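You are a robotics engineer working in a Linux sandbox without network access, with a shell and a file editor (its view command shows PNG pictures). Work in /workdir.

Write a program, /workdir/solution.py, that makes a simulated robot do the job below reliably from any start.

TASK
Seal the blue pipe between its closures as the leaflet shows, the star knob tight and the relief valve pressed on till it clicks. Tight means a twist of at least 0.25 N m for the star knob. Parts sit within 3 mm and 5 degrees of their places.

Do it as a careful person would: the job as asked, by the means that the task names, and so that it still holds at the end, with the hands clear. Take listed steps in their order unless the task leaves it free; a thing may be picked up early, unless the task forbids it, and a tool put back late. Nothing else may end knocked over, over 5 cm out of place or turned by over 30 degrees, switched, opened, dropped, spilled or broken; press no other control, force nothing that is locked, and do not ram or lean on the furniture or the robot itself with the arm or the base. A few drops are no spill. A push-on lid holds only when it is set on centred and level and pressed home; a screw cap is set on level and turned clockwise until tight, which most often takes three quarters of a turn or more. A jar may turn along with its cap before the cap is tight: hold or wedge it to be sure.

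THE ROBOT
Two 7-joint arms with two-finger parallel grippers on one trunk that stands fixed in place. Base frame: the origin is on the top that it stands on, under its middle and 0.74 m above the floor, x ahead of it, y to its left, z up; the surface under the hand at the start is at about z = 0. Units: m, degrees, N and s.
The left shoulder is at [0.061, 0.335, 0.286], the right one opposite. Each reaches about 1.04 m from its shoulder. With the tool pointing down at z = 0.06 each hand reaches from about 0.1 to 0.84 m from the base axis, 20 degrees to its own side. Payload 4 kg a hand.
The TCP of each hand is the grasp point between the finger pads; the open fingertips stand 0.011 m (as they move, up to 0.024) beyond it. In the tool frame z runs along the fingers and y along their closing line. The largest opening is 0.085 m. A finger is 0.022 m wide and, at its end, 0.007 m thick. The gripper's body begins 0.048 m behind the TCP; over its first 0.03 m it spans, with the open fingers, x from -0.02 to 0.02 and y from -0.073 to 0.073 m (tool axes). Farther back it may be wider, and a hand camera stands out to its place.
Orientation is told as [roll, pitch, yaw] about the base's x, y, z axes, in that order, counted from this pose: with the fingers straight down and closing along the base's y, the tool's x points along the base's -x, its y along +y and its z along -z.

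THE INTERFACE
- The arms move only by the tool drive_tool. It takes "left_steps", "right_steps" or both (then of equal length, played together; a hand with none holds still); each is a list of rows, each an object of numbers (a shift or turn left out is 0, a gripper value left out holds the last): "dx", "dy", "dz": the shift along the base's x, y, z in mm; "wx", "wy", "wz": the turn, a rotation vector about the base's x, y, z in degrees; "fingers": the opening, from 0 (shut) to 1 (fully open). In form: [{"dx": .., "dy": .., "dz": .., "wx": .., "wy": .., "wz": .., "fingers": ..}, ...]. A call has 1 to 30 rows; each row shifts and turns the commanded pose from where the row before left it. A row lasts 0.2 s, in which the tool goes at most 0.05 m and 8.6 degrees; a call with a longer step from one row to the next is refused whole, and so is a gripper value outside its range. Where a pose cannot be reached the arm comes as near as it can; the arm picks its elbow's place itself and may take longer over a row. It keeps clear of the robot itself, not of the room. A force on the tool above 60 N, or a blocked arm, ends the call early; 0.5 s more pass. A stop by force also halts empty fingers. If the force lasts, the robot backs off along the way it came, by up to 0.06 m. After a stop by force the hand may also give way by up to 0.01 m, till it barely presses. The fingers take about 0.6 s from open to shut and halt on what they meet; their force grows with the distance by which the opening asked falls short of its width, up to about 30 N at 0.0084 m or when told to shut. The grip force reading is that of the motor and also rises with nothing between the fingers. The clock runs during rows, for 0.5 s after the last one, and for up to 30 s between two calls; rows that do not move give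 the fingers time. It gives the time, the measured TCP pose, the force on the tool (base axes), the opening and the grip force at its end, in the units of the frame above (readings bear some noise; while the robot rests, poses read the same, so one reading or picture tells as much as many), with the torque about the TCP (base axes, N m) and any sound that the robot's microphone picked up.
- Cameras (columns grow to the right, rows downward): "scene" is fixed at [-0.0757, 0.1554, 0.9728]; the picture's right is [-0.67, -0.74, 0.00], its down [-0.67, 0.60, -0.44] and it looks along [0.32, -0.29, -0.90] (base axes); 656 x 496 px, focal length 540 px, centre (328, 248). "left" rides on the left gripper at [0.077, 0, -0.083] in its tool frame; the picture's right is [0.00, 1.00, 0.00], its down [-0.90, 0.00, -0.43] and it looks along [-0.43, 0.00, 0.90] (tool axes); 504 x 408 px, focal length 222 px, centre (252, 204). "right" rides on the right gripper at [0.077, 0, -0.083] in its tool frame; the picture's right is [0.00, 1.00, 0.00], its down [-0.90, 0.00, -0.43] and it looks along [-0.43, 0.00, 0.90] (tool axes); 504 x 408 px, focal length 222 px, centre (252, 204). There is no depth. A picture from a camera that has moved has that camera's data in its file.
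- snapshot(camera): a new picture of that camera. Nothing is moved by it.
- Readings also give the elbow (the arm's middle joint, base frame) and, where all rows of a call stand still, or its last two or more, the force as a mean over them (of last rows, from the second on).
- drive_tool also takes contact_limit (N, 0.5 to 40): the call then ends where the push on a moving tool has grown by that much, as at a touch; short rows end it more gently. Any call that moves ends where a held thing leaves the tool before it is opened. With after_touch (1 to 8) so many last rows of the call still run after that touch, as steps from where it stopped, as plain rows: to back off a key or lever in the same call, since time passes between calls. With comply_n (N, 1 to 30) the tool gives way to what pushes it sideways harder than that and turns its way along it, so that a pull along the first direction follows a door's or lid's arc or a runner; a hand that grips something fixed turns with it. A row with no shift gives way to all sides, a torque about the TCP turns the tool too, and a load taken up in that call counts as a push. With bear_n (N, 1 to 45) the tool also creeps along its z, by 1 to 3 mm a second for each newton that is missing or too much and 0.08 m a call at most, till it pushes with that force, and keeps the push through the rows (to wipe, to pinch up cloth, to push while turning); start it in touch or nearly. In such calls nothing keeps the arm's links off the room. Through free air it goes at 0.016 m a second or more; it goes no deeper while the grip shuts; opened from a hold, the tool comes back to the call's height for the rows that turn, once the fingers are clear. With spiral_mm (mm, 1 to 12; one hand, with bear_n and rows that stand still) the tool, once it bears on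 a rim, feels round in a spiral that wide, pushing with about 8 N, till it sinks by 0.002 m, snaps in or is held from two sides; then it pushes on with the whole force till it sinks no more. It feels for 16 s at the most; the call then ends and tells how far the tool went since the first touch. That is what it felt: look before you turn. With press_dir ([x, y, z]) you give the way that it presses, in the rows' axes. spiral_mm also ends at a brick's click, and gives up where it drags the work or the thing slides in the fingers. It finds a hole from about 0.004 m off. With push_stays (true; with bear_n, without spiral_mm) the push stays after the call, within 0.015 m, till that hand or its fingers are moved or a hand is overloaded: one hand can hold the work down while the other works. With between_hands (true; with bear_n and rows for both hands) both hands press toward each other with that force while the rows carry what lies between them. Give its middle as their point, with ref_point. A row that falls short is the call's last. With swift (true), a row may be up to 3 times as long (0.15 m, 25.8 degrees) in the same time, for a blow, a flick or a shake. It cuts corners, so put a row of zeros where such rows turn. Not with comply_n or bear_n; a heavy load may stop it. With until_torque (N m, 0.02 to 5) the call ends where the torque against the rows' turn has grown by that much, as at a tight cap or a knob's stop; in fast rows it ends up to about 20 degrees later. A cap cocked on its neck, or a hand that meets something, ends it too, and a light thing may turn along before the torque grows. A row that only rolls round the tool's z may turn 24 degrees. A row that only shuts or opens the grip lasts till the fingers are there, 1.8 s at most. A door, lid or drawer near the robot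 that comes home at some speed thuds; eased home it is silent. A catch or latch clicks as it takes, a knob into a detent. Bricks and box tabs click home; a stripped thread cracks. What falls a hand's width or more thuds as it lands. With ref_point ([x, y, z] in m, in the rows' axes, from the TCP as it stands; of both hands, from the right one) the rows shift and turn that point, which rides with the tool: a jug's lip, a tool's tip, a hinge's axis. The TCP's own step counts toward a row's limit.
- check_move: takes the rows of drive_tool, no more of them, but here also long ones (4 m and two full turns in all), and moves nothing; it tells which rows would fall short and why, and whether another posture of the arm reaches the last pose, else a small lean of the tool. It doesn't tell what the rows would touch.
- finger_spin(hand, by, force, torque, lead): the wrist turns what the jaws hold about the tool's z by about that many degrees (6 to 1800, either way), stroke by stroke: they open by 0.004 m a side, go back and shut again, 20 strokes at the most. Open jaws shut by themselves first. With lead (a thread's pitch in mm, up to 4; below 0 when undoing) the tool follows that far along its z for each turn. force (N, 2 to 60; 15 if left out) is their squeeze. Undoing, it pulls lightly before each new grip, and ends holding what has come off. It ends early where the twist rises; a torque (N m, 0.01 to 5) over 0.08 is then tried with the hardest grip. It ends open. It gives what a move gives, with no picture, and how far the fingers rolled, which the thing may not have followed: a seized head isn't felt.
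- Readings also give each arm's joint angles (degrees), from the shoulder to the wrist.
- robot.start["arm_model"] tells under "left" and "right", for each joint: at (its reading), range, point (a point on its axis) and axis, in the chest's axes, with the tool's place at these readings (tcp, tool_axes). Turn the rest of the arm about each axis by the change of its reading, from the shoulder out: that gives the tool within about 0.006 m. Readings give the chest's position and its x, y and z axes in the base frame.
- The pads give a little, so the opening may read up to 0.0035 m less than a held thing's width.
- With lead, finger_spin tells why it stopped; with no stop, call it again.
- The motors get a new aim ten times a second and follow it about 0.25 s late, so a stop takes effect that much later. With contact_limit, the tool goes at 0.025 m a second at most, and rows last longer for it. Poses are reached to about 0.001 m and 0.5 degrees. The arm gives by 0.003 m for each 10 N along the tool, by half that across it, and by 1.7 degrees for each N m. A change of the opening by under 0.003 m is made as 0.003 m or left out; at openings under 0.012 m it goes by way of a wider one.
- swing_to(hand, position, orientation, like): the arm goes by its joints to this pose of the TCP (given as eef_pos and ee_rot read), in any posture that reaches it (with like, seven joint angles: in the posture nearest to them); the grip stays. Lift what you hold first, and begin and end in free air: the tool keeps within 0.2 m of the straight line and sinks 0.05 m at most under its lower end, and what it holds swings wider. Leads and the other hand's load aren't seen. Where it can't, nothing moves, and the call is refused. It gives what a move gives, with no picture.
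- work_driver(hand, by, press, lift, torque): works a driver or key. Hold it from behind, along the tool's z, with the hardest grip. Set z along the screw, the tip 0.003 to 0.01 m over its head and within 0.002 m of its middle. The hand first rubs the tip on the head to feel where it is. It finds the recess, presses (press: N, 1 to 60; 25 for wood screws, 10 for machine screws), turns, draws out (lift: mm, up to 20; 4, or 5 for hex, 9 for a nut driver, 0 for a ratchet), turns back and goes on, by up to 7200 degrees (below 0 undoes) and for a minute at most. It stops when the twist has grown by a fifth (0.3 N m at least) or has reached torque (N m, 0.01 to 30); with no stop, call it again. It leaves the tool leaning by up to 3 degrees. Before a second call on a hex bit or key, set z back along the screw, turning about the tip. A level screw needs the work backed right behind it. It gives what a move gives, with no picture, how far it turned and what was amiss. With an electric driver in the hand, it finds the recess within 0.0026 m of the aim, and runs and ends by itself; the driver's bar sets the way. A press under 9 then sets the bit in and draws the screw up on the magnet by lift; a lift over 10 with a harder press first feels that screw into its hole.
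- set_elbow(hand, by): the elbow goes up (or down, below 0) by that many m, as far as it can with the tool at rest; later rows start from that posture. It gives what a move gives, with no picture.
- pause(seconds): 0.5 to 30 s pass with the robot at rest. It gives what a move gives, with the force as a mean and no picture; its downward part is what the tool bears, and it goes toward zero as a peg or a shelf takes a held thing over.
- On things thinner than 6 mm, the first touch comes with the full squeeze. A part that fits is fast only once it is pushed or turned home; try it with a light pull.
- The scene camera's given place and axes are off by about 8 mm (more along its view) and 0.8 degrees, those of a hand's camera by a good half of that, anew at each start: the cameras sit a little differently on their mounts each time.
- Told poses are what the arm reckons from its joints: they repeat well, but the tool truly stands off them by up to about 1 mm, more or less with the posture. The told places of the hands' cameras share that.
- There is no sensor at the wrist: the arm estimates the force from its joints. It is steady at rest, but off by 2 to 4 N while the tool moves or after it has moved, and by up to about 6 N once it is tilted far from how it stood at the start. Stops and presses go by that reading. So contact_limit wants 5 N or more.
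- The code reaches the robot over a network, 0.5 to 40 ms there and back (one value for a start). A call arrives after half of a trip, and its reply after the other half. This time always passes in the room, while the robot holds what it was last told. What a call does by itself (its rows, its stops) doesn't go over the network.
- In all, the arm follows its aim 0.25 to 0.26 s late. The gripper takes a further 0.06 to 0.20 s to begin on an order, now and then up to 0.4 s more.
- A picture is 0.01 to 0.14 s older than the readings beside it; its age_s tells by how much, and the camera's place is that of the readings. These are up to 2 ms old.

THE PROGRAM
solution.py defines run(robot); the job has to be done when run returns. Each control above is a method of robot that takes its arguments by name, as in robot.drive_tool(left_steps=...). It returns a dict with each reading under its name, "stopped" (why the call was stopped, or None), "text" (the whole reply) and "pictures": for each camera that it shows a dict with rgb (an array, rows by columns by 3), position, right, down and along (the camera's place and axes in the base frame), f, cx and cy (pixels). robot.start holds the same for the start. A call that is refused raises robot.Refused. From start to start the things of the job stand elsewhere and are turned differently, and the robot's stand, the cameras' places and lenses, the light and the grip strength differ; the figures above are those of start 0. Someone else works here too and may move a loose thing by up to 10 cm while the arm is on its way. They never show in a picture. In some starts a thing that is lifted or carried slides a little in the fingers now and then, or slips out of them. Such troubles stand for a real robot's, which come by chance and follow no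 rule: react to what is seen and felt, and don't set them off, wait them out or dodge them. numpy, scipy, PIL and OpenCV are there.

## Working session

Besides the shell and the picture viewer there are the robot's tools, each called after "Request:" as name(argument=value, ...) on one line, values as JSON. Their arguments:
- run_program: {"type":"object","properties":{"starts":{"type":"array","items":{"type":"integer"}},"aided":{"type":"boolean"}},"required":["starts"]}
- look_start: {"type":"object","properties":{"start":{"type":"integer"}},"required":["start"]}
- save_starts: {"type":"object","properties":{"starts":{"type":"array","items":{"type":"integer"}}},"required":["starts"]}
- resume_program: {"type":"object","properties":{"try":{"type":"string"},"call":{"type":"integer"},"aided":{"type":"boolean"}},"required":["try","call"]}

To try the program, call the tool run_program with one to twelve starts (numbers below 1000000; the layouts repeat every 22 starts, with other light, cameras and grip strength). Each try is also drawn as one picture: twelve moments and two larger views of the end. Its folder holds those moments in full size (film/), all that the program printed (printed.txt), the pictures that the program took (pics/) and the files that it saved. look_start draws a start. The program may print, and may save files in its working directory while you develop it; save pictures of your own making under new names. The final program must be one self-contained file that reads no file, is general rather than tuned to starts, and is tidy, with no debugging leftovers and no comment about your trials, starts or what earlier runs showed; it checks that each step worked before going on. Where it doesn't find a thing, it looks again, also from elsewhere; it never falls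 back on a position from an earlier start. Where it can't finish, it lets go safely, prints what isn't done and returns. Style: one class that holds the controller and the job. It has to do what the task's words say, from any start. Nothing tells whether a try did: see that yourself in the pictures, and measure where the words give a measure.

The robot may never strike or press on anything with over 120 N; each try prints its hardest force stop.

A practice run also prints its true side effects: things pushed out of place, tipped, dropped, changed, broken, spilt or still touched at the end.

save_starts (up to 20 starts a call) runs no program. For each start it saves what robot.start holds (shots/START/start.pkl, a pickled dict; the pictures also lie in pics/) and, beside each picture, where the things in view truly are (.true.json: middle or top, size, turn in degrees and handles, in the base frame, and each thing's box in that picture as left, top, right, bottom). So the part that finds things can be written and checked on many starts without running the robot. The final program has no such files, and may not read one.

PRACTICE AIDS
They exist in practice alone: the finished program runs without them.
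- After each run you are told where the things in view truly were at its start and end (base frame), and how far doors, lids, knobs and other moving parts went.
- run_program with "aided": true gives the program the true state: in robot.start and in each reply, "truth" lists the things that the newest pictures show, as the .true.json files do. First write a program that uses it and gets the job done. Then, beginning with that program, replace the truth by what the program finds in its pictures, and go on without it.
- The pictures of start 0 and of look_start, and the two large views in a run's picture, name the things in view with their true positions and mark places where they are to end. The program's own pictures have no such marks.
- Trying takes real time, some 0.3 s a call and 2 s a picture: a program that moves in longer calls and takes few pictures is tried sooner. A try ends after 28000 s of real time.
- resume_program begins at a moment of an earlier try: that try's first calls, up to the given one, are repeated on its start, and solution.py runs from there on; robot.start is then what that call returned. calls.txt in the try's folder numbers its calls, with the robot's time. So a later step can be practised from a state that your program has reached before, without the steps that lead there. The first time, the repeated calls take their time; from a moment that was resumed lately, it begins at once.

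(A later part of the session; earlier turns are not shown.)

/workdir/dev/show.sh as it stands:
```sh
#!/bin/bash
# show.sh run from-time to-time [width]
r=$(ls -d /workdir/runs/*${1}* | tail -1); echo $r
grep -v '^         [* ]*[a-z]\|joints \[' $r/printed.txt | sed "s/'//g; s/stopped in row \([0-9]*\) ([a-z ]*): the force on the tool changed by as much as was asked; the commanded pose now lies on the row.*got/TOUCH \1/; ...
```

Request:
run_program(starts=[5,16,10,17,18,3], aided=true)

```text
start 5: the program ran to its end; ended at 583 s after 241 calls; force stops 0; side effects: none; picture: runs/022_start5/film.png
truly, at the start (base frame, m): bottom closure middle [0.172, 0.024, 0.094], turned -76.0 degrees; pipe seal middle [0.035, 0.15, 0.008], turned -109.0 degrees; filler core middle [0.221, 0.171, 0.065], turned -86.0 degrees; test pipe middle [0.158, 0.341, 0.06], turned -49.0 degrees; pipe seal middle [0.058, -0.095, 0.008], turned -60.0 degrees; top closure middle [0.011, -0.196, 0.01], turned 5.0 degrees; star knob middle [0.3, -0.117, 0.012], turned -115.0 degrees; relief valve middle [0.136, -0.115, 0.011], turned 151.0 degrees; leaflet middle [0.43, 0.18, 0.133], turned -102.0 degrees; reagent bottle middle [0.54, -0.39, 0.078], turned -105.0 degrees; core peg middle [0.221, 0.171, 0.016], turned -86.0 degrees
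truly, at the end (base frame, m): bottom closure middle [0.172, 0.025, 0.094], turned -77.0 degrees; test pipe middle [0.167, 0.046, 0.088], turned -36.0 degrees; top closure middle [0.167, 0.046, 0.162], turned 108.0 degrees; star knob middle [0.167, 0.047, 0.183], turned -162.0 degrees; relief valve middle [0.184, -0.031, 0.048], turned -38.0 degrees; reagent bottle middle [0.54, -0.39, 0.078], turned -105.0 degrees; leaflet middle [0.43, 0.18, 0.133], turned -102.0 degrees; retain box middle [0.54, -0.57, 0.038], turned -93.0 degrees
x': -0.01, 'wy': 0.01} {'contact_limit': 10} -> [197.7 -39.1  74.6] [0.2, -45.3, 150.1] F [-1.7, -1.7, -1.8] w 21.6 35.6 ["stopped in row 6 (right hand): the force on the tool changed by as much as was asked; the commanded pose now lies on the row's line, as far along as the tool got"]
      foot 32.6 (rest 33.5)
    570.8 r drive 1x{'fingers': 0.39}  -> [198.8 -38.1  74.5] [0.2, -44.9, 149.7] F [1.4, -0.9, 0.8] w 33.1 0.0 
   LOOK 71 right 0.1s plate q0.63 s0.75 u4.3 [170.  25.] yaw-77.3 e[-2.   0.  -0.5]
         *peg[220. 171.] p0 q0.94 l0.15 u1.6
      SEAT relief valve foot 32.8 (rest 33.5, home 28.0) q0.65 s1.00 [-0.9 -0.8] tilt 1  e[-0.7 -0.7 -1.2] T2
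    571.9 r drive 2x{'dz': 24.86}  -> [198.5 -38.3 124.9] [0.1, -44.7, 149.7] F [0.1, -0.9, -2.2] w 33.1 0.0 
    573.0 r drive 1x{'fingers': 0.0}  -> [198.5 -38.3 124.7] [0.1, -44.8, 149.7] F [0.0, -1.0, -1.7] w 0.0 27.6 
    573.9 r drive 1x{'dx': -3.59, 'dy': 1.82, 'dz': -19.48, 'wx': -0.01, 'wy': 0.12, 'wz': 0.07}  -> [194.8 -36.7 105.3] [0.5, -45.2, 149.5] F [1.1, -0.4, -0.9] w 0.0 27.5 
      joints [  6.2  43.8 -33.1 119.8 -25.7  45.6 -43.8]
    575.8 r drive 10x{'dx': 0.01, 'dy': 0.02, 'dz': -3.81, 'wy': -0.04} {'contact_limit': 22} -> [194.  -36.5  92.2] [0.2, -45.5, 150.1] F [0.4, -1.4, -0.3] w 0.0 27.8 ['heard: snap', "stopped in row 7 (right hand): the force on the tool changed by as much as was asked; the commanded pose now lies on the row's line, as far along as the tool got"]
    576.6 r drive 1x{'dx': 0.91, 'dy': 0.02, 'dz': 27.02, 'wx': -0.3, 'wy': -0.52, 'wz': -0.4}  -> [195.9 -36.6 119.2] [0.1, -44.3, 149.6] F [0.5, -0.7, -2.3] w 0.0 27.9 
    577.3 r drive 1x{'dx': -0.99, 'dy': 0.12, 'dz': 0.02, 'wx': 0.24, 'wy': 0.55, 'wz': 0.17}  -> [194.6 -36.4 119.1] [0.0, -45.0, 149.7] F [1.2, -1.3, -0.5] w 0.0 27.8 
      joints [  5.8  41.5 -33.4 119.8 -26.4  47.1 -44.2]
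    578.8 r drive 1x{'fingers': 1.0}  -> [194.7 -36.4 119.1] [0.0, -44.9, 149.8] F [1.4, -1.6, -1.6] w 85.2 0.0 
   LOOK 72 right 0.1s plate q0.72 s0.77 u2.6 [169.5  24.9] yaw-77.3 e[-2.5 -0.1 -0.5]
         *peg[220. 171.] p0 q0.94 l0.15 u1.6
      SEAT relief valve foot 27.4 (rest 33.5, home 28.0) q0.74 s1.00 [0.3 0.2] tilt 0  e[-1.5 -0.4 -0.6]
    580.9 r drive 7x{'dz': 18.6}  -> [195.3 -37.  249.9] [0.0, -44.7, 149.7] F [0.5, -0.6, -0.7] w 85.2 0.0 
    583.3 r swing_to dev4 -> [ 373.1 -328.8  369.2] [-0.2, -0.1, 127.0] F [2.2, -0.8, -1.4] w 85.2 0.0 
The pipe is sealed, the star knob is tight and the relief valve is on.

start 16: the program ran to its end; ended at 549 s after 222 calls; force stops 0; side effects: none; picture: runs/022_start16/film.png
truly, at the start (base frame, m): bottom closure middle [0.219, -0.053, 0.094], turned 31.0 degrees; pipe seal middle [0.234, -0.247, 0.008], turned -4.0 degrees; filler core middle [0.019, -0.209, 0.065], turned 123.0 degrees; test pipe middle [0.19, -0.341, 0.06], turned -103.0 degrees; pipe seal middle [0.149, 0.159, 0.008], turned 65.0 degrees; top closure middle [0.308, 0.205, 0.01], turned 60.0 degrees; star knob middle [0.076, 0.149, 0.012], turned 107.0 degrees; relief valve middle [0.205, 0.227, 0.011], turned -4.0 degrees
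truly, at the end (base frame, m): bottom closure middle [0.218, -0.054, 0.094], turned 31.0 degrees; pipe seal middle [0.2, -0.065, 0.028], turned -5.0 degrees; test pipe middle [0.199, -0.065, 0.088], turned -148.0 degrees; pipe seal middle [0.199, -0.065, 0.148], turned 47.0 degrees; top closure middle [0.199, -0.065, 0.162], turned 165.0 degrees; star knob middle [0.2, -0.065, 0.183], turned 39.0 degrees; relief valve middle [0.268, -0.024, 0.048], turned 29.0 degrees
 -0.04} {'contact_limit': 10} -> [281.  -15.5  75.8] [0.1, -45.0, -150.1] F [-1.7, 0.9, -1.8] w 20.7 33.8 ["stopped in row 7 (left hand): the force on the tool changed by as much as was asked; the commanded pose now lies on the row's line, as far along as the tool got"]
      foot 34.7 (rest 33.5)
    537.1 l drive 1x{'fingers': 0.39}  -> [281.  -15.5  75.7] [0.1, -45.0, -150.1] F [-1.5, 0.6, -1.7] w 34.0 0.0 
   LOOK 71 left 0.1s plate q0.63 s0.82 u4.1 [217.4 -54.1] yaw31.2 e[-0.6 -0.1 -0.5]
         peg[  19. -208.] p0 q0.93 l0.15 u1.9
      SEAT relief valve foot 34.2 (rest 33.5, home 28.0) q0.60 s1.00 [0.2 0.3] tilt 1  e[-0.2 -0.1  0.2] T1
    538.1 l drive 2x{'dz': 24.25}  -> [280.  -15.7 124.6] [0.2, -44.8, -150.1] F [-0.5, 0.2, -2.7] w 34.0 0.1 
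    539.0 l drive 1x{'fingers': 0.0}  -> [279.9 -15.7 124.4] [0.4, -45.3, -150.3] F [-0.6, 0.7, -2.7] w 0.0 27.1 
    539.7 l drive 1x{'dx': -2.45, 'dy': -2.01, 'dz': -19.2, 'wx': 0.33, 'wy': -0.16, 'wz': -0.01}  -> [278.2 -17.5 104.8] [0.1, -44.9, -150.1] F [-1.1, 0.6, -2.0] w 0.0 27.5 
      joints [ 10.8  49.6 -30.7 100.5 -21.1  56.4 -50.8]
    541.6 l drive 10x{'dx': -0.07, 'dy': -0.02, 'dz': -3.76, 'wy': 0.01} {'contact_limit': 22} -> [277.6 -18.8  92.5] [0.3, -45.1, -150.4] F [-1.3, -0.6, -1.6] w 0.0 27.2 ['heard: snap', "stopped in row 7 (left hand): the force on the tool changed by as much as was asked; the commanded pose now lies on the row's line, as far along as the tool got"]
    542.3 l drive 1x{'dx': -0.15, 'dy': 1.09, 'dz': 26.7, 'wx': 0.17, 'wy': -0.02, 'wz': 0.16}  -> [277.5 -16.5 119.7] [-0.3, -44.6, -149.7] F [-1.2, 0.7, -2.1] w 0.0 27.2 
    543.0 l drive 1x{'dx': -0.05, 'dy': -1.21, 'dz': -0.5, 'wx': -0.45, 'wy': 0.2, 'wz': -0.12}  -> [277.8 -17.6 119.1] [-0.2, -45.2, -149.7] F [-1.1, 0.5, -1.9] w 0.0 27.1 
      joints [ 10.8  48.  -30.6 100.2 -21.7  58.2 -51.5]
    544.3 l drive 1x{'fingers': 1.0}  -> [277.7 -17.6 119. ] [-0.2, -45.2, -149.7] F [-1.1, 0.5, -1.9] w 85.1 0.1 
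   LOOK 72 left 0.2s plate q0.60 s0.88 u2.4 [217.8 -53.8] yaw30.9 e[-0.2  0.2 -0.5]
         peg[  19. -208.] p0 q0.93 l0.15 u1.9
      SEAT relief valve foot 28.5 (rest 33.5, home 28.0) q0.64 s1.00 [ 0.2 -0.2] tilt 0  e[-0.1  0.4  0.5]
    546.5 l drive 7x{'dz': 18.64}  -> [278.1 -17.4 249. ] [-0.2, -45.0, -149.6] F [-0.7, 0.8, -2.5] w 85.1 0.1 
    548.8 l swing_to dev4 -> [361.6 248.1 370.3] [0.2, 0.0, -135.5] F [-0.3, -0.2, -1.5] w 85.1 0.1 
The pipe is sealed, the star knob is tight and the relief valve is on.

start 10: the program ran to its end; ended at 496 s after 201 calls; force stops 0; side effects: none; picture: runs/022_start10/film.png
truly, at the start (base frame, m): bottom closure middle [0.274, -0.294, 0.094], turned 7.0 degrees; pipe seal middle [0.122, -0.256, 0.008], turned -41.0 degrees; filler core middle [0.281, -0.09, 0.065], turned -51.0 degrees; test pipe middle [0.045, -0.168, 0.06], turned 35.0 degrees; pipe seal middle [0.295, -0.475, 0.008], turned -62.0 degrees; top closure middle [0.399, -0.545, 0.01], turned -73.0 degrees; star knob middle [0.475, -0.302, 0.012], turned -58.0 degrees; relief valve middle [0.382, -0.394, 0.02], turned -33.0 degrees; leaflet middle [0.587, -0.17, 0.133], turned -39.0 degrees; core peg middle [0.281, -0.09, 0.016], turned -51.0 degrees
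truly, at the end (base frame, m): bottom closure middle [0.274, -0.294, 0.094], turned 7.0 degrees; pipe seal middle [0.253, -0.297, 0.028], turned -38.0 degrees; filler core middle [0.252, -0.297, 0.077], turned -126.0 degrees; test pipe middle [0.253, -0.296, 0.088], turned 64.0 degrees; pipe seal middle [0.253, -0.297, 0.148], turned -33.0 degrees; top closure middle [0.253, -0.297, 0.162], turned -88.0 degrees; star knob middle [0.252, -0.297, 0.183], turned -91.0 degrees; relief valve middle [0.332, -0.288, 0.048], turned 10.0 degrees; core peg middle [0.281, -0.091, 0.016], turned -51.0 degrees; leaflet middle [0.587, -0.17, 0.133], turned -39.0 degrees
 much as was asked; the commanded pose now lies on the row's line, as far along as the tool got"]
      foot 33.2 (rest 33.5)
    482.8 r drive 1x{'fingers': 0.39}  -> [ 335.9 -290.    85.4] [-0.2, -30.2, 150.1] F [-2.1, -2.1, -0.2] w 33.3 0.1 
   LOOK 63 right 0.0s plate q0.57 s0.72 u2.5 [ 274.1 -293.8] yaw6.6 e[ 0.1  0.2 -0.5]
         *peg[279. -91.] p0 q0.90 l0.15 u1.9
      SEAT relief valve foot 33.3 (rest 33.5, home 28.0) q0.59 s1.00 [ 0.1 -0.2] tilt 0  e[-0.2 -0.4 -0.7] T1
    483.8 r drive 2x{'dz': 20.49}  -> [ 335.9 -289.5  126.7] [-0.3, -30.0, 150.1] F [-2.1, -2.2, -1.3] w 33.3 0.2 
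    484.9 r drive 1x{'fingers': 0.0}  -> [ 335.8 -289.5  126.7] [-0.2, -30.1, 150.1] F [-2.1, -2.1, -1.3] w 0.0 24.3 
    485.8 r drive 1x{'dx': 0.61, 'dy': -0.46, 'dz': -19.32, 'wx': 0.05, 'wy': 0.09}  -> [ 336.4 -289.9  107.5] [-0.3, -30.1, 150.1] F [-1.6, -2.3, -0.9] w 0.0 24.2 
      joints [-29.5  39.7 -35.3 110.8   5.9  61.2 -38. ]
    487.8 r drive 10x{'dy': -0.01, 'dz': -3.81, 'wy': 0.01, 'wz': 0.01} {'contact_limit': 22} -> [ 336.5 -290.1   94.5] [0.2, -30.4, 149.9] F [-0.9, -1.0, -0.7] w 0.0 24.1 ['heard: snap', "stopped in row 7 (right hand): the force on the tool changed by as much as was asked; the commanded pose now lies on the row's line, as far along as the tool got"]
    488.5 r drive 1x{'dx': -0.09, 'dy': 0.14, 'dz': 26.88, 'wx': 0.2, 'wy': -0.35}  -> [ 337.  -290.2  121.6] [-0.3, -29.8, 150.1] F [-0.3, -1.0, -1.6] w 0.0 24.6 
    489.2 r drive 1x{'dx': -0.59, 'dy': 0.24, 'dz': -0.22, 'wx': 0.12, 'wy': 0.39, 'wz': 0.05}  -> [ 335.7 -289.5  121.1] [-0.2, -30.6, 150.1] F [-0.4, -1.9, -1.1] w 0.0 24.5 
    489.9 r drive 1x{'dx': 0.71, 'dy': -0.46, 'dz': 0.28, 'wx': -0.2, 'wy': -0.35}  -> [ 336.  -289.9  121. ] [-0.3, -29.8, 150.2] F [-0.3, -2.1, -1.4] w 0.0 24.2 
      joints [-29.5  37.7 -35.3 110.4   4.7  63.  -37.4]
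    491.2 r drive 1x{'fingers': 1.0}  -> [ 336.7 -290.3  120.4] [-0.2, -30.0, 150.1] F [-1.3, -1.5, -1.0] w 85.1 0.1 
   LOOK 64 right 0.0s plate q0.58 s0.77 u2.1 [ 274.9 -294. ] yaw6.7 e[ 0.9 -0.  -0.5]
         *peg[279. -91.] p0 q0.90 l0.15 u1.9
      SEAT relief valve foot 27.8 (rest 33.5, home 28.0) q0.60 s1.00 [-0.  -0.5] tilt 0  e[ 0.5  0.2 -0.2]
    493.2 r drive 7x{'dz': 18.35}  -> [ 336.6 -290.   249.3] [-0.3, -29.8, 150.1] F [-0.6, -0.2, -1.4] w 85.1 0.1 
    495.8 r swing_to dev4 -> [ 331.7 -486.   369.7] [0.0, 0.0, 113.9] F [-0.3, -1.0, -2.1] w 85.1 0.1 
The pipe is sealed, the star knob is tight and the relief valve is on.

start 17: the program ran to its end; ended at 648 s after 264 calls; force stops 0; side effects: none; picture: runs/022_start17/film.png
truly, at the start (base frame, m): bottom closure middle [0.181, 0.196, 0.094], turned 144.0 degrees; pipe seal middle [-0.037, 0.335, 0.008], turned -122.0 degrees; filler core middle [0.192, 0.355, 0.065], turned -72.0 degrees; test pipe middle [0.122, 0.438, 0.06], turned -61.0 degrees; pipe seal middle [0.149, -0.047, 0.008], turned -91.0 degrees; top closure middle [-0.013, -0.114, 0.01], turned -83.0 degrees; star knob middle [0.09, 0.056, 0.012], turned -80.0 degrees; relief valve middle [0.255, -0.121, 0.011], turned 146.0 degrees; leaflet middle [0.461, 0.255, 0.133], turned -99.0 degrees
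truly, at the end (base frame, m): bottom closure middle [0.181, 0.196, 0.094], turned 143.0 degrees; pipe seal middle [0.199, 0.183, 0.028], turned -34.0 degrees; test pipe middle [0.199, 0.183, 0.088], turned -91.0 degrees; top closure middle [0.199, 0.183, 0.162], turned -22.0 degrees; star knob middle [0.199, 0.183, 0.183], turned 129.0 degrees; relief valve middle [0.134, 0.23, 0.049], turned 45.0 degrees; reagent bottle middle [0.54, -0.29, 0.078], turned -105.0 degrees; leaflet middle [0.461, 0.255, 0.133], turned -99.0 degrees
far along as the tool got"]
      foot 33.5 (rest 33.5)
    634.5 l drive 1x{'fingers': 0.39}  -> [147.8 242.3  67. ] [-0.7, 65.4, 44.1] F [1.6, 0.9, -1.2] w 33.7 0.0 
   LOOK 74 left 0.0s noplate [(0.56, 0.25)]
         peg[193. 355.] p0 q0.91 l0.15 u1.8
      SEAT relief valve foot 34.5 (rest 33.5, home 28.0) q0.65 s1.00 [0.2 0. ] tilt 1  e[1.1 0.6 1.5] T2
    635.5 l drive 2x{'dz': 25.96}  -> [147.9 243.  119.6] [-0.7, 65.2, 44.1] F [0.9, 0.1, 1.3] w 33.7 0.0 
    636.6 l drive 1x{'fingers': 0.0}  -> [147.9 242.9 119.4] [-0.7, 65.3, 44.1] F [0.5, -0.1, 1.3] w 0.0 32.1 
    637.4 l drive 1x{'dx': -0.2, 'dy': 0.45, 'dz': -19.47, 'wx': -0.07, 'wy': 0.07}  -> [147.2 243.5  99.4] [-0.7, 65.5, 44.1] F [0.1, -1.1, 0.7] w 0.0 32.1 
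      joints [-44.5  59.  -31.  131.5  -4.5  54.  152. ]
    639.2 l drive 10x{'dx': 0.05, 'dy': -0.02, 'dz': -3.75, 'wx': 0.01, 'wy': -0.01} {'contact_limit': 22} -> [143.6 241.6  90.7] [-0.4, 67.1, 44.5] F [1.5, -0.4, 1.8] w 0.0 32.1 ['heard: snap', "stopped in row 7 (left hand): the force on the tool changed by as much as was asked; the commanded pose now lies on the row's line, as far along as the tool got"]
    639.9 l drive 1x{'dx': 4.1, 'dy': 1.75, 'dz': 23.23, 'wx': 1.1, 'wy': -1.3, 'wz': -0.13}  -> [147.5 243.1 113.7] [-0.3, 65.2, 44.5] F [-0.9, -0.9, 0.0] w 0.0 32.3 
      joints [-44.8  56.2 -31.9 131.9  -5.8  55.8 151.8]
    641.2 l drive 1x{'fingers': 1.0}  -> [147.9 243.2 113.7] [-0.4, 65.2, 44.5] F [-1.1, -1.0, -0.4] w 85.1 0.1 
   LOOK 75 left 0.0s plate q0.73 s0.32 u3.5 [182. 196.] yaw143.9 e[ 1.  -0.  -0.5]
         peg[193. 355.] p0 q0.91 l0.15 u1.8
      SEAT relief valve foot 32.4 (rest 33.5, home 28.0) q0.62 s1.00 [-0.1 -0.2] tilt 1  e[0.8 0.5 3.4] T4
    642.8 l drive 7x{'dz': 19.76}  -> [147.8 242.8 196.8] [-0.4, 65.2, 44.5] F [1.8, -0.2, -2.5] w 85.1 0.1 ["left hand out of reach, approached as far as the arm can: row 5 (row 5: the arm would meet the robot's body; short by 0.016 m and 0.0 degrees)"]
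    644.9 l drive 3x{'dz': 18.4}  -> [147.6 243.6 215.8] [-0.4, 65.2, 44.4] F [-0.8, 0.4, 0.6] w 85.1 0.0 ["left hand out of reach, approached as far as the arm can: row 2 (row 2: the arm would meet the robot's body; short by 0.017 m and 0.0 degrees)"]
    646.2 l swing_to dev2 -> [218.4 282.5 224.4] [-4.2, 51.8, 39.1] F [1.6, 0.5, 0.3] w 85.1 0.1 
    648.2 l swing_to dev2 -> [282.7 550.5 370.1] [0.2, 0.1, 74.3] F [1.0, -0.9, -0.2] w 85.1 0.0 
The pipe is sealed, the star knob is tight and the relief valve is on.

start 18: the program ran to its end; ended at 545 s after 229 calls; force stops 0; side effects: none; picture: runs/022_start18/film.png
truly, at the start (base frame, m): bottom closure middle [0.352, -0.375, 0.094], turned -26.0 degrees; pipe seal middle [0.198, -0.431, 0.008], turned 130.0 degrees; filler core middle [0.176, -0.254, 0.065], turned -19.0 degrees; test pipe middle [0.161, -0.108, 0.06], turned -67.0 degrees; pipe seal middle [0.401, -0.543, 0.008], turned -35.0 degrees; top closure middle [0.338, -0.583, 0.01], turned 124.0 degrees; star knob middle [0.487, -0.485, 0.012], turned -166.0 degrees; relief valve middle [0.548, -0.587, 0.02], turned -37.0 degrees; leaflet middle [0.559, -0.1, 0.133], turned -31.0 degrees; core peg middle [0.176, -0.254, 0.016], turned -19.0 degrees
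truly, at the end (base frame, m): bottom closure middle [0.352, -0.375, 0.094], turned -26.0 degrees; pipe seal middle [0.332, -0.366, 0.028], turned -108.0 degrees; filler core middle [0.332, -0.365, 0.077], turned 26.0 degrees; test pipe middle [0.332, -0.366, 0.088], turned -157.0 degrees; pipe seal middle [0.332, -0.366, 0.148], turned -3.0 degrees; top closure middle [0.333, -0.366, 0.162], turned 154.0 degrees; star knob middle [0.333, -0.366, 0.183], turned 171.0 degrees; relief valve middle [0.406, -0.402, 0.05], turned 97.0 degrees; leaflet middle [0.559, -0.1, 0.133], turned -31.0 degrees
 the force on the tool changed by as much as was asked; the commanded pose now lies on the row's line, as far along as the tool got"]
    532.6 r drive 1x{'dx': -5.34, 'dy': 2.15, 'dz': 11.41, 'wx': 0.54, 'wy': 0.96, 'wz': 0.1}  -> [ 403.3 -399.7  107.7] [0.2, -15.0, 150.3] F [-1.0, -0.4, -1.7] w 0.0 29.4 
    533.4 r drive 1x{'dx': 0.46, 'dy': -0.85, 'dz': 0.31, 'wx': 0.13, 'wy': 0.04, 'wz': 0.07}  -> [ 403.6 -401.1  107.8] [0.2, -15.1, 150.3] F [-0.8, 0.1, -0.6] w 0.0 29.3 
      joints [-14.1  31.8   1.4 107.1  -5.1  55.9 -10.8]
    535.5 r drive 12x{'dx': 0.01, 'dy': 0.05, 'dz': -3.82, 'wx': 0.01, 'wz': 0.01} {'contact_limit': 30} -> [ 407.3 -402.6   96.2] [0.1, -14.2, 150.3] F [-0.1, 2.0, 1.5] w 0.0 25.7 ["stopped in row 8 (right hand): the force on the tool changed by as much as was asked; the commanded pose now lies on the row's line, as far along as the tool got"]
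    536.3 r drive 1x{'dx': -3.54, 'dy': 2.05, 'dz': 11.81, 'wx': 0.45, 'wy': 0.78, 'wz': 0.1}  -> [ 402.9 -400.4  107.5] [0.2, -15.2, 150.3] F [1.0, -1.0, -1.1] w 0.0 29.3 
    537.0 r drive 1x{'dx': 0.86, 'dy': -0.15, 'dz': 0.51, 'wx': 0.03, 'wy': -0.13, 'wz': 0.07}  -> [ 404.1 -400.8  108.3] [0.2, -15.3, 150.3] F [2.2, -0.1, -1.5] w 0.0 29.2 
      joints [-14.1  31.8   1.5 106.8  -5.2  56.3 -10.8]
    539.4 r drive 15x{'dx': -0.02, 'dy': 0.02, 'dz': -3.75, 'wy': -0.01} {'contact_limit': 40} -> [ 408.  -401.6   95.5] [0.0, -14.4, 150.4] F [1.5, 1.4, 2.1] w 0.0 25.7 ["stopped in row 9 (right hand): the force on the tool changed by as much as was asked; the commanded pose now lies on the row's line, as far along as the tool got"]
    540.2 r drive 1x{'dx': -4.24, 'dy': 1.05, 'dz': 26.51, 'wx': 0.26, 'wy': 0.66, 'wz': 0.03}  -> [ 403.3 -400.4  121.3] [0.0, -15.2, 150.4] F [1.8, 1.1, -0.8] w 0.0 28.4 
      joints [-14.   30.4   1.6 106.4  -5.2  58.2 -10.8]
    541.5 r drive 1x{'fingers': 1.0}  -> [ 403.4 -400.5  121.2] [0.0, -15.2, 150.4] F [1.9, 1.0, -0.8] w 85.3 0.1 
   LOOK 67 right 0.1s plate q0.66 s0.83 u1.8 [ 352.6 -375.1] yaw-26.3 e[ 0.6 -0.1 -0.5]
         peg[ 177. -254.] p0 q0.86 l0.15 u2.1
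      SEAT relief valve foot 26.7 (rest 33.5, home 28.0) q0.51 s1.00 [ 0.1 -0.3] tilt 0  e[-1.3  0.9 -3.3] T6
    543.6 r drive 7x{'dz': 18.13}  -> [ 402.8 -400.6  248.5] [0.0, -15.1, 150.4] F [-0.7, 1.9, -2.9] w 85.3 0.0 
    545.4 r swing_to dev1 -> [ 503.7 -447.4  372. ] [0.0, 0.2, 152.5] F [0.4, -0.9, -0.9] w 85.3 0.1 
The pipe is sealed, the star knob is tight and the relief valve is on.

start 3: the program ran to its end; ended at 505 s after 199 calls; force stops 0; side effects: none; picture: runs/022_start3/film.png
truly, at the start (base frame, m): bottom closure middle [0.27, -0.331, 0.094], turned 102.0 degrees; pipe seal middle [0.142, -0.236, 0.008], turned -107.0 degrees; filler core middle [0.175, -0.117, 0.065], turned -59.0 degrees; test pipe middle [0.059, -0.143, 0.06], turned -29.0 degrees; pipe seal middle [0.36, -0.502, 0.008], turned -64.0 degrees; top closure middle [0.417, -0.557, 0.01], turned -21.0 degrees; star knob middle [0.425, -0.392, 0.012], turned -25.0 degrees; relief valve middle [0.439, -0.47, 0.011], turned 23.0 degrees; leaflet middle [0.431, -0.103, 0.133], turned -35.0 degrees
truly, at the end (base frame, m): bottom closure middle [0.27, -0.331, 0.094], turned 102.0 degrees; pipe seal middle [0.274, -0.352, 0.028], turned -63.0 degrees; test pipe middle [0.274, -0.352, 0.088], turned 31.0 degrees; pipe seal middle [0.274, -0.353, 0.148], turned -50.0 degrees; top closure middle [0.275, -0.353, 0.162], turned -81.0 degrees; star knob middle [0.275, -0.353, 0.183], turned -63.0 degrees; relief valve middle [0.258, -0.275, 0.048], turned 105.0 degrees; core peg middle [0.175, -0.117, 0.016], turned -59.0 degrees; leaflet middle [0.431, -0.103, 0.133], turned -35.0 degrees
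rs': 0.39}  -> [ 254.1 -257.3   75.1] [0.1, 55.3, 105.0] F [-0.1, -0.9, 1.0] w 34.0 0.0 
   LOOK 63 right 0.0s plate q0.66 s0.42 u2.9 [ 270.9 -331.9] yaw101.7 e[ 0.9 -0.9 -0.5]
         peg[ 173. -118.] p0 q0.94 l0.15 u2.0
      SEAT relief valve foot 27.9 (rest 33.5, home 28.0) q0.60 s1.00 [ 0.1 -0. ] tilt 1  e[ 0.6 -1.  -5.1] T6
    493.0 r drive 2x{'dz': 23.37}  -> [ 254.1 -256.9  121.8] [0.1, 54.9, 105.1] F [-1.4, -0.6, -0.5] w 34.0 0.2 
    494.1 r drive 1x{'fingers': 0.0}  -> [ 254.1 -257.   121.7] [0.1, 54.9, 105.1] F [-1.2, -0.4, -0.3] w 0.0 29.5 
    494.8 r drive 1x{'dx': 0.63, 'dy': -2.6, 'dz': -18.86, 'wx': -0.39, 'wy': -0.1, 'wz': -0.1}  -> [ 254.9 -260.1  103.3] [0.1, 55.6, 105.1] F [-0.1, 0.0, 2.1] w 0.0 29.5 
      joints [  91.9   48.3   34.   127.8   15.8   52.7 -147.5]
    496.7 r drive 10x{'dx': -0.02, 'dy': 0.05, 'dz': -3.85, 'wx': 0.03, 'wy': 0.01, 'wz': -0.01} {'contact_limit': 22} -> [ 255.1 -262.6   90.4] [-0.1, 56.6, 104.5] F [1.5, 0.7, 1.3] w 0.0 29.8 ['heard: snap', "stopped in row 7 (right hand): the force on the tool changed by as much as was asked; the commanded pose now lies on the row's line, as far along as the tool got"]
    497.4 r drive 1x{'dx': -0.37, 'dy': 3.0, 'dz': 26.44, 'wx': 1.23, 'wy': 0.44, 'wz': 0.33}  -> [ 254.2 -260.1  116.8] [-0.1, 55.0, 105.0] F [-1.1, -0.4, 1.2] w 0.0 30.2 
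    498.1 r drive 1x{'dx': 0.53, 'dy': 0.5, 'dz': 0.04, 'wx': -0.32, 'wy': 0.03, 'wz': -0.16}  -> [ 254.6 -258.9  116.6] [0.7, 55.8, 105.3] F [-1.1, -0.2, 1.3] w 0.0 29.9 
    498.8 r drive 1x{'dx': 0.13, 'dy': -0.7, 'dz': 0.24, 'wx': 0.57, 'wy': -0.2, 'wz': 0.19}  -> [ 254.6 -259.   116.8] [-0.4, 55.1, 104.5] F [-0.8, -0.6, 0.6] w 0.0 29.3 
      joints [  92.9   45.8   35.4  127.9   16.2   54.5 -146.9]
    500.1 r drive 1x{'fingers': 1.0}  -> [ 254.7 -259.7  116.7] [-0.4, 55.1, 104.5] F [-0.7, -0.7, 0.7] w 85.2 0.0 
   LOOK 64 right 0.0s plate q0.62 s0.82 u1.6 [ 270.1 -331.6] yaw101.7 e[ 0.1 -0.6 -0.5]
         peg[ 173. -118.] p0 q0.94 l0.15 u2.0
      SEAT relief valve foot 27.9 (rest 33.5, home 28.0) q0.66 s1.00 [-0.3 -0.4] tilt 1  e[ 0.  -0.2 -0.1] T1
    502.1 r drive 7x{'dz': 18.94}  -> [ 254.7 -259.4  249.7] [-0.5, 54.9, 104.5] F [0.4, 0.3, -0.3] w 85.2 0.1 
    503.2 r swing_to dev2 -> [ 245.  -204.9  248.4] [4.1, 46.6, 115.3] F [-0.1, -0.8, 1.2] w 85.2 0.1 
    505.5 r swing_to dev5 -> [ 58.3 -17.1 370.3] [-0.2, 0.3, 127.2] F [0.9, 1.3, -0.7] w 85.2 0.1 
The pipe is sealed, the star knob is tight and the relief valve is on.
```

```bash
cd /workdir; grep -h "Setback\|SEAT\|ADOPT\|STEP" runs/022_start18/printed.txt | cut -c1-200; dev/show.sh 022_start18 480 600 260
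```

```text
STEP lower seal 7.3
      SEAT lower seal foot 20.8 (rest 20.0, home 20.0) q0.65 s1.00 [-0.4 -0.3] tilt 4  e[ 0.5 -0.5  0.8]
STEP filler core 60.9
      SEAT filler core foot 19.9 (rest 20.0, home 20.0) q0.65 s1.00 [-0.2 -0. ] tilt 0  e[-0.  -1.5 -0.1]
STEP pipe 116.3
      SEAT pipe foot 27.6 (rest 28.0, home 28.0) q0.64 s1.00 [-0.2 -0.7] tilt 3  e[ 1.2 -0.9 -0.4]
STEP upper seal 163.5
      SEAT upper seal foot 139.4 (rest 140.0, home 140.0) q0.66 s1.00 [-0.2  0.2] tilt 1  e[ 1.   0.2 -0.6]
STEP top closure 196.8
      SEAT top closure foot 152.5 (rest 152.0, home 152.0) q0.77 s1.00 [ 0.5 -0.1] tilt 0  e[0.6 0.1 0.5]
STEP star knob 226.5
      SEAT star knob foot 179.6 (rest 179.0, home 172.0) q0.86 s1.00 [-0.3 -0.2] tilt 0  e[0.  0.4 0.1]
      SEAT star knob foot 172.5 (rest 179.0, home 172.0) q0.76 s1.00 [-0.2 -0.4] tilt 0  e[0.5 0.3 1. ]
STEP relief valve 465.6
      SEAT relief valve foot 34.9 (rest 33.5, home 28.0) q0.57 s1.00 [-0.  -0.4] tilt 0  e[ 0.5 -0.8 -0.1] T1
      SEAT relief valve foot 32.2 (rest 33.5, home 28.0) q0.57 s1.00 [-0.  -0.2] tilt 0  e[ 0.4 -0.2 -0.8]
Setback: the relief valve does not go home
STEP relief valve 526.0
      SEAT relief valve foot 26.7 (rest 33.5, home 28.0) q0.51 s1.00 [ 0.1 -0.3] tilt 0  e[-1.3  0.9 -3.3] T6
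/workdir/runs/022_start18
 482.9 r drive 3x{dx: -0.14, dy: 0.03, dz: -20.07, wx: 0.01, wy: 0.07, wz: 0.01} {contact_limit: 12} -> [ 548.2 -587.5 51.7] [0.1, -14.7, 14.9] F [0.9, -0.8, 2.0] w 39.5 0.1 
 LOOK 60 right 0.1s noplate [(0.0, 0.0)]
 484.1 r drive 1x{fingers: 0.0} -> [ 548.1 -587.4 51.4] [0.2, -14.7, 14.9] F [1.5, -1.7, 2.2] w 22.1 35.6 
 487.2 r drive 13x{dz: 18.48} -> [ 547.6 -587.3 292.2] [0.2, -14.7, 14.9] F [3.3, -1.0, -1.3] w 22.1 35.9 
 LOOK 61 right 0.1s plate q0.75 s0.32 u7.4 [ 352. -375.3] yaw-26.3 e[ 0. -0.3 -0.5] | HELD q[0.7, 0.71, 0.7, 0.17, 0.71, 0.7, 0.7] s0.81 d[-0.1 -0. -0. ] r[ 0.1 -0. -0. ] e[ 0.3 -0. -0.1] now e[ 0.3 -0. -0.2]
 490.6 r swing_to dev1 -> [ 472.8 -434.1 287.5] [3.2, -5.2, 82.6] F [1.2, -0.6, -0.3] w 22.1 36.0 
 492.9 r swing_to dev1 -> [ 427.1 -399.7 287.7] [6.2, -9.0, 119.4] F [0.9, 0.0, -1.3] w 22.1 35.9 
 495.2 r swing_to dev0 -> [ 406.1 -402. 285.9] [0.0, -15.1, 150.2] F [2.2, 0.7, -1.3] w 22.1 35.8 
 LOOK 62 right 0.1s plate q0.91 s0.88 u2.1 [ 353.6 -375.6] yaw-26.4 e[ 1.6 -0.6 -0.5] | HELD q[0.46, 0.46, 0.4, 0.14, 0.47, 0.47, 0.28] s0.82 d[ 0.2 -0.2 0. ] r[ 0.3 0.1 -0.1] e[ 0.5 -0.4 -0.6] T1 now e[ 0.3 -0.5 -0.5] T1
 503.1 r drive 30x{dx: 0.01, dy: 0.01, dz: -6.03} {contact_limit: 8} -> [ 405.9 -401.5 105.9] [0.1, -15.1, 150.1] F [0.8, -0.4, -0.5] w 22.1 35.3 
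 foot 54.5 (rest 33.5)
 LOOK 63 right 0.1s plate q0.65 s0.56 u2.8 [ 352.3 -375. ] yaw-26.5 e[ 0.3 -0. -0.5] | HELD q[0.67, 0.66, 0.66, 0.12, 0.68, 0.69, 0.7] s0.81 d[-0.1 -0. -0.1] r[ 0.2 0. -0.1] e[ 0. -0. -0.4] T1 now e[ 0. -0.1 -0.5] T1
 505.1 r drive 7x{dx: 0.06, dy: -0.05, dz: -4.71, wy: -0.02} {contact_limit: 10} -> [ 406.1 -402. 85.6] [0.1, -15.1, 150.1] F [0.6, 1.3, 1.0] w 22.1 35.4 ["TOUCH 7"]
 foot 34.2 (rest 33.5)
 506.0 r drive 1x{fingers: 0.39} -> [ 406.1 -402. 85.5] [0.1, -15.1, 150.1] F [0.8, 1.6, 0.8] w 33.3 0.1 
 LOOK 64 right 0.0s plate q0.51 s0.58 u2.8 [ 352.2 -375.4] yaw-26.3 e[ 0.2 -0.4 -0.5]
 SEAT relief valve foot 34.9 (rest 33.5, home 28.0) q0.57 s1.00 [-0. -0.4] tilt 0 e[ 0.5 -0.8 -0.1] T1
 507.0 r drive 2x{dz: 20.75} -> [ 406.6 -401.7 127.5] [0.0, -14.8, 150.1] F [1.3, 1.0, -1.3] w 33.3 0.0 
 508.1 r drive 1x{fingers: 0.0} -> [ 406.3 -401.7 127.5] [0.0, -14.8, 150.1] F [1.8, 0.7, -1.3] w 0.0 25.4 
 508.9 r drive 1x{dx: -1.41, dy: 0.72, dz: -19.49, wx: 0.07, wy: 0.31, wz: 0.03} -> [ 405. -401.1 107.5] [0.1, -15.4, 150.1] F [1.2, 1.2, 1.1] w 0.0 25.8 
 510.9 r drive 10x{dx: -0.01, dy: 0.01, dz: -3.75, wx: -0.01, wy: -0.03} {contact_limit: 22} -> [ 410.7 -403.2 98.3] [0.0, -13.9, 150.1] F [1.1, 1.0, 3.7] w 0.0 26.0 ["TOUCH 7"]
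 511.6 r drive 1x{dx: -5.81, dy: 2.22, dz: 9.71, wx: 0.51, wy: 1.09, wz: 0.03} -> [ 403.5 -400.7 106.6] [0.1, -15.3, 150.0] F [0.4, 1.2, -0.1] w 0.0 25.7 
 512.3 r drive 1x{dx: 1.39, dy: -0.28, dz: 1.41, wx: -0.1, wy: -0.17, wz: 0.1} -> [ 405.3 -401.2 107.6] [0.1, -15.4, 150.0] F [-0.9, 0.4, -0.2] w 0.0 25.7 
 514.5 r drive 12x{dx: -0.03, dy: 0.02, dz: -3.8, wx: -0.01, wy: -0.02, wz: 0.01} {contact_limit: 30} -> [ 411.9 -403.8 98.1] [0.0, -13.9, 150.0] F [0.7, -0.1, 4.2] w 0.0 26.5 ["TOUCH 8"]
 515.2 r drive 1x{dx: -7.01, dy: 2.82, dz: 9.91, wx: 0.52, wy: 1.09, wz: 0.13} -> [ 403.9 -400.2 106.5] [0.2, -15.2, 150.0] F [0.9, 2.0, -1.0] w 0.0 25.6 
 515.9 r drive 1x{dx: 0.99, dy: -0.78, dz: 1.51, wx: 0.03, wy: -0.13, wz: 0.07} -> [ 404.6 -402.1 107.1] [0.2, -15.4, 149.9] F [0.1, 3.4, -2.1] w 0.0 25.8 
 516.7 r drive 1x{dx: 0.29, dy: 1.12, dz: 0.91, wx: -0.07, wy: -0.31, wz: 0.17} -> [ 405.5 -400.2 108.7] [0.1, -14.8, 150.5] F [0.2, -0.8, -0.3] w 0.0 25.8 
 519.2 r drive 15x{dx: -0.04, dy: -0.05, dz: -3.78, wx: 0.01, wy: 0.02, wz: -0.03} {contact_limit: 40} -> [ 413.6 -404.8 97.1] [0.0, -13.4, 149.9] F [0.7, 0.5, 5.7] w 0.0 25.9 ["TOUCH 10"]
 519.9 r drive 1x{dx: -8.71, dy: 3.82, dz: 24.91, wx: 0.77, wy: 1.52, wz: 0.22} -> [ 404.3 -400.1 119.8] [0.1, -15.1, 149.9] F [0.3, 0.2, -1.3] w 0.0 26.0 
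 520.6 r drive 1x{dx: 0.59, dy: -0.88, dz: 2.21, wz: 0.2} -> [ 404.5 -401.5 121.9] [0.2, -15.2, 150.4] F [-1.1, -0.2, -2.2] w 0.0 25.8 
 522.1 r drive 1x{fingers: 1.0} -> [ 404.5 -401.5 121.7] [0.2, -15.2, 150.4] F [-1.2, -0.1, -2.1] w 85.3 0.2 
 LOOK 65 right 0.0s plate q0.69 s0.82 u1.9 [ 352.4 -375.3] yaw-26.3 e[ 0.4 -0.3 -0.5]
 SEAT relief valve foot 32.2 (rest 33.5, home 28.0) q0.57 s1.00 [-0. -0.2] tilt 0 e[ 0.4 -0.2 -0.8]
Setback: the relief valve does not go home
 524.1 l drive 1x{fingers: 0.68} -> [ 58.8 -65.1 825.1] [49.5, -34.0, -154.3] F [1.6, 1.3, -0.2] w 57.7 0.0 
 526.0 r drive 7x{dz: 18.12} -> [ 404.3 -401. 248.9] [0.1, -15.1, 150.4] F [0.5, -0.8, -4.0] w 85.3 0.0 
 LOOK 66 scene 0.1s plate q0.65 s0.75 u30.0 [ 359.9 -365.1] yaw-26.7 e[ 7.9 9.9 -0.5]
STEP relief valve 526.0
 527.8 r drive 5x{dz: -24.38} -> [ 404.5 -401.1 126.4] [0.2, -15.2, 150.4] F [-0.5, 1.8, -0.5] w 85.3 0.0 
 529.1 r drive 1x{fingers: 0.0} -> [ 404.4 -401.1 126.4] [0.2, -15.2, 150.4] F [-0.4, 1.8, -0.6] w 0.0 29.0 
 529.9 r drive 1x{dx: -0.64, dy: 0.55, dz: -18.39, wx: 0.03, wy: -0.13, wz: -0.03} -> [ 403.5 -400.6 107.8] [0.2, -15.3, 150.4] F [1.2, -0.9, 2.1] w 0.0 29.3 
 531.9 r drive 10x{dx: 0.03, dz: -3.78, wy: -0.02} {contact_limit: 22} -> [ 409.1 -402.7 96.6] [0.1, -14.0, 150.3] F [1.0, 0.6, 1.2] w 0.0 28.8 ["TOUCH 8"]
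 532.6 r drive 1x{dx: -5.34, dy: 2.15, dz: 11.41, wx: 0.54, wy: 0.96, wz: 0.1} -> [ 403.3 -399.7 107.7] [0.2, -15.0, 150.3] F [-1.0, -0.4, -1.7] w 0.0 29.4 
 533.4 r drive 1x{dx: 0.46, dy: -0.85, dz: 0.31, wx: 0.13, wy: 0.04, wz: 0.07} -> [ 403.6 -401.1 107.8] [0.2, -15.1, 150.3] F [-0.8, 0.1, -0.6] w 0.0 29.3 
 535.5 r drive 12x{dx: 0.01, dy: 0.05, dz: -3.82, wx: 0.01, wz: 0.01} {contact_limit: 30} -> [ 407.3 -402.6 96.2] [0.1, -14.2, 150.3] F [-0.1, 2.0, 1.5] w 0.0 25.7 ["TOUCH 8"]
 536.3 r drive 1x{dx: -3.54, dy: 2.05, dz: 11.81, wx: 0.45, wy: 0.78, wz: 0.1} -> [ 402.9 -400.4 107.5] [0.2, -15.2, 150.3] F [1.0, -1.0, -1.1] w 0.0 29.3 
 537.0 r drive 1x{dx: 0.86, dy: -0.15, dz: 0.51, wx: 0.03, wy: -0.13, wz: 0.07} -> [ 404.1 -400.8 108.3] [0.2, -15.3, 150.3] F [2.2, -0.1, -1.5] w 0.0 29.2 
 539.4 r drive 15x{dx: -0.02, dy: 0.02, dz: -3.75, wy: -0.01} {contact_limit: 40} -> [ 408. -401.6 95.5] [0.0, -14.4, 150.4] F [1.5, 1.4, 2.1] w 0.0 25.7 ["TOUCH 9"]
 540.2 r drive 1x{dx: -4.24, dy: 1.05, dz: 26.51, wx: 0.26, wy: 0.66, wz: 0.03} -> [ 403.3 -400.4 121.3] [0.0, -15.2, 150.4] F [1.8, 1.1, -0.8] w 0.0 28.4 
 541.5 r drive 1x{fingers: 1.0} -> [ 403.4 -400.5 121.2] [0.0, -15.2, 150.4] F [1.9, 1.0, -0.8] w 85.3 0.1 
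 LOOK 67 right 0.1s plate q0.66 s0.83 u1.8 [ 352.6 -375.1] yaw-26.3 e[ 0.6 -0.1 -0.5]
 SEAT relief valve foot 26.7 (rest 33.5, home 28.0) q0.51 s1.00 [ 0.1 -0.3] tilt 0 e[-1.3 0.9 -3.3] T6
 543.6 r drive 7x{dz: 18.13} -> [ 402.8 -400.6 248.5] [0.0, -15.1, 150.4] F [-0.7, 1.9, -2.9] w 85.3 0.0 
 545.4 r swing_to dev1 -> [ 503.7 -447.4 372. ] [0.0, 0.2, 152.5] F [0.4, -0.9, -0.9] w 85.3 0.1 
The pipe is sealed, the star knob is tight and the relief valve is on.
```

```bash
cd /workdir; for s in 5 16 10 17 3; do echo == $s; grep -h "Setback\|ADOPT" runs/022_start$s/printed.txt | cut -c1-200; done; dev/show.sh 022_start17 610 640 260
```

```text
== 5
   LOOK 44 left 0.2s plate q0.79 s0.80 u1.9 [171.8  24.4] yaw-75.9 e[-0.2  0.4 -0.5] | HELD q[0.07, 0.8, 0.8, 0.79, 0.79, 0.79, 0.79] s0.84 d[ 2.3 -0.   7.7] r[-0.1 -0.3  0. ] e[ 0.3  1.4 -1.1] T1 ADO
== 16
Setback: the top closure is not where it was
== 10
== 17
== 3
   LOOK 16 right 0.4s plate q0.83 s0.99 u2.0 [ 269. -331.] yaw101.7 e[-1.  -0.  -0.5] | HELD q[0.56, 0.66, 0.63, 0.57, 0.68, 0.5, 0.67] s0.84 d[0.4 0.2 2.4] r[-0.1 -0.2  0. ] e[-2.3 -0.4 -1.4] T1 ADOP
   LOOK 24 left 0.3s noplate [(0.0, 0.0)] | HELD q[0.79, 0.88, 0.88, 0.66, 0.87, 0.88, 0.88] s0.87 d[-0.6 -0.1  1.4] r[-0.  -1.1  0. ] e[-0.5  0.2 -1. ] ADOPT now e[-0.5  0.2 -1. ]
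/workdir/runs/022_start17
 610.2 l drive 1x{fingers: 0.0} -> [ 243.2 -113.2 28.4] [-0.2, -24.8, -34.4] F [0.9, -1.0, 1.9] w 20.9 39.6 
 613.1 l drive 12x{dz: 19.59} -> [ 243.3 -112.6 264.3] [-0.3, -24.7, -34.4] F [3.3, -0.3, 0.7] w 20.9 40.1 
 LOOK 71 left 0.1s noplate [(0.0, 0.0)] | HELD q[0.53, 0.53, 0.3, 0.08, 0.52, 0.51, 0.38] s0.55 d[ 0. 0.2 -0. ] r[ 0. -0. 0.] e[-0.1 -0.5 0.1] T90 now e[-0.2 -0.6 0.1] T90
 616.7 l swing_to dev1 -> [250.1 90.1 283.9] [1.9, 4.6, -18.8] F [2.6, -1.1, 1.4] w 20.9 39.8 
 618.7 l swing_to dev0 -> [ 50.9 192.6 299.4] [-2.7, 36.9, -12.5] F [1.1, 1.4, -0.2] w 20.9 39.9 
 622.2 l swing_to dev0 -> [196.8 212.2 276.7] [-23.2, 60.7, 29.0] F [3.0, 1.3, -2.6] w 20.9 39.6 
 623.5 l swing_to dev1 -> [146.8 242.8 268.7] [0.1, 64.7, 44.8] F [1.7, -0.6, -2.5] w 20.9 40.1 
 LOOK 72 left 0.1s plate q0.87 s0.37 u4.5 [181.8 195.6] yaw143.7 e[ 0.8 -0.4 -0.5] | HELD q[0.56, 0.55, 0.54, 0.53, 0.56, 0.55, 0.55] s0.55 d[0.1 0.1 0.1] r[-0.1 0. -0.2] e[ 0.6 -0.2 0.6] T1 now e[ 0.7 -0.2 0.5] T1
 631.3 l drive 30x{dx: 0.01, dz: -6.04, wx: -0.01, wy: 0.01} {contact_limit: 8} -> [146.4 242.6 89. ] [0.2, 65.1, 44.9] F [0.7, 1.1, 1.0] w 20.9 39.7 
 foot 54.9 (rest 33.5)
 LOOK 73 left 0.1s noplate [(0.7, 0.16)] | HELD q[0.46, 0.46, 0.42, 0.1, 0.42, 0.41, 0.43] s0.53 d[0.1 0.1 0.1] r[-0.1 0. -0.2] e[ 0.1 -0.5 -0. ] T1 now e[ 0.2 -0.5 -0.1] T1
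 633.4 l drive 7x{dx: 0.11, dy: 0.01, dz: -4.77, wy: -0.02} {contact_limit: 10} -> [146.7 242. 67.3] [0.0, 65.8, 44.7] F [-2.1, 0.7, -2.3] w 20.9 39.1 ["TOUCH 7"]
 foot 33.5 (rest 33.5)
 634.5 l drive 1x{fingers: 0.39} -> [147.8 242.3 67. ] [-0.7, 65.4, 44.1] F [1.6, 0.9, -1.2] w 33.7 0.0 
 LOOK 74 left 0.0s noplate [(0.56, 0.25)]
 SEAT relief valve foot 34.5 (rest 33.5, home 28.0) q0.65 s1.00 [0.2 0. ] tilt 1 e[1.1 0.6 1.5] T2
 635.5 l drive 2x{dz: 25.96} -> [147.9 243. 119.6] [-0.7, 65.2, 44.1] F [0.9, 0.1, 1.3] w 33.7 0.0 
 636.6 l drive 1x{fingers: 0.0} -> [147.9 242.9 119.4] [-0.7, 65.3, 44.1] F [0.5, -0.1, 1.3] w 0.0 32.1 
 637.4 l drive 1x{dx: -0.2, dy: 0.45, dz: -19.47, wx: -0.07, wy: 0.07} -> [147.2 243.5 99.4] [-0.7, 65.5, 44.1] F [0.1, -1.1, 0.7] w 0.0 32.1 
 639.2 l drive 10x{dx: 0.05, dy: -0.02, dz: -3.75, wx: 0.01, wy: -0.01} {contact_limit: 22} -> [143.6 241.6 90.7] [-0.4, 67.1, 44.5] F [1.5, -0.4, 1.8] w 0.0 32.1 [heard: snap, "TOUCH 7"]
 639.9 l drive 1x{dx: 4.1, dy: 1.75, dz: 23.23, wx: 1.1, wy: -1.3, wz: -0.13} -> [147.5 243.1 113.7] [-0.3, 65.2, 44.5] F [-0.9, -0.9, 0.0] w 0.0 32.3 
```

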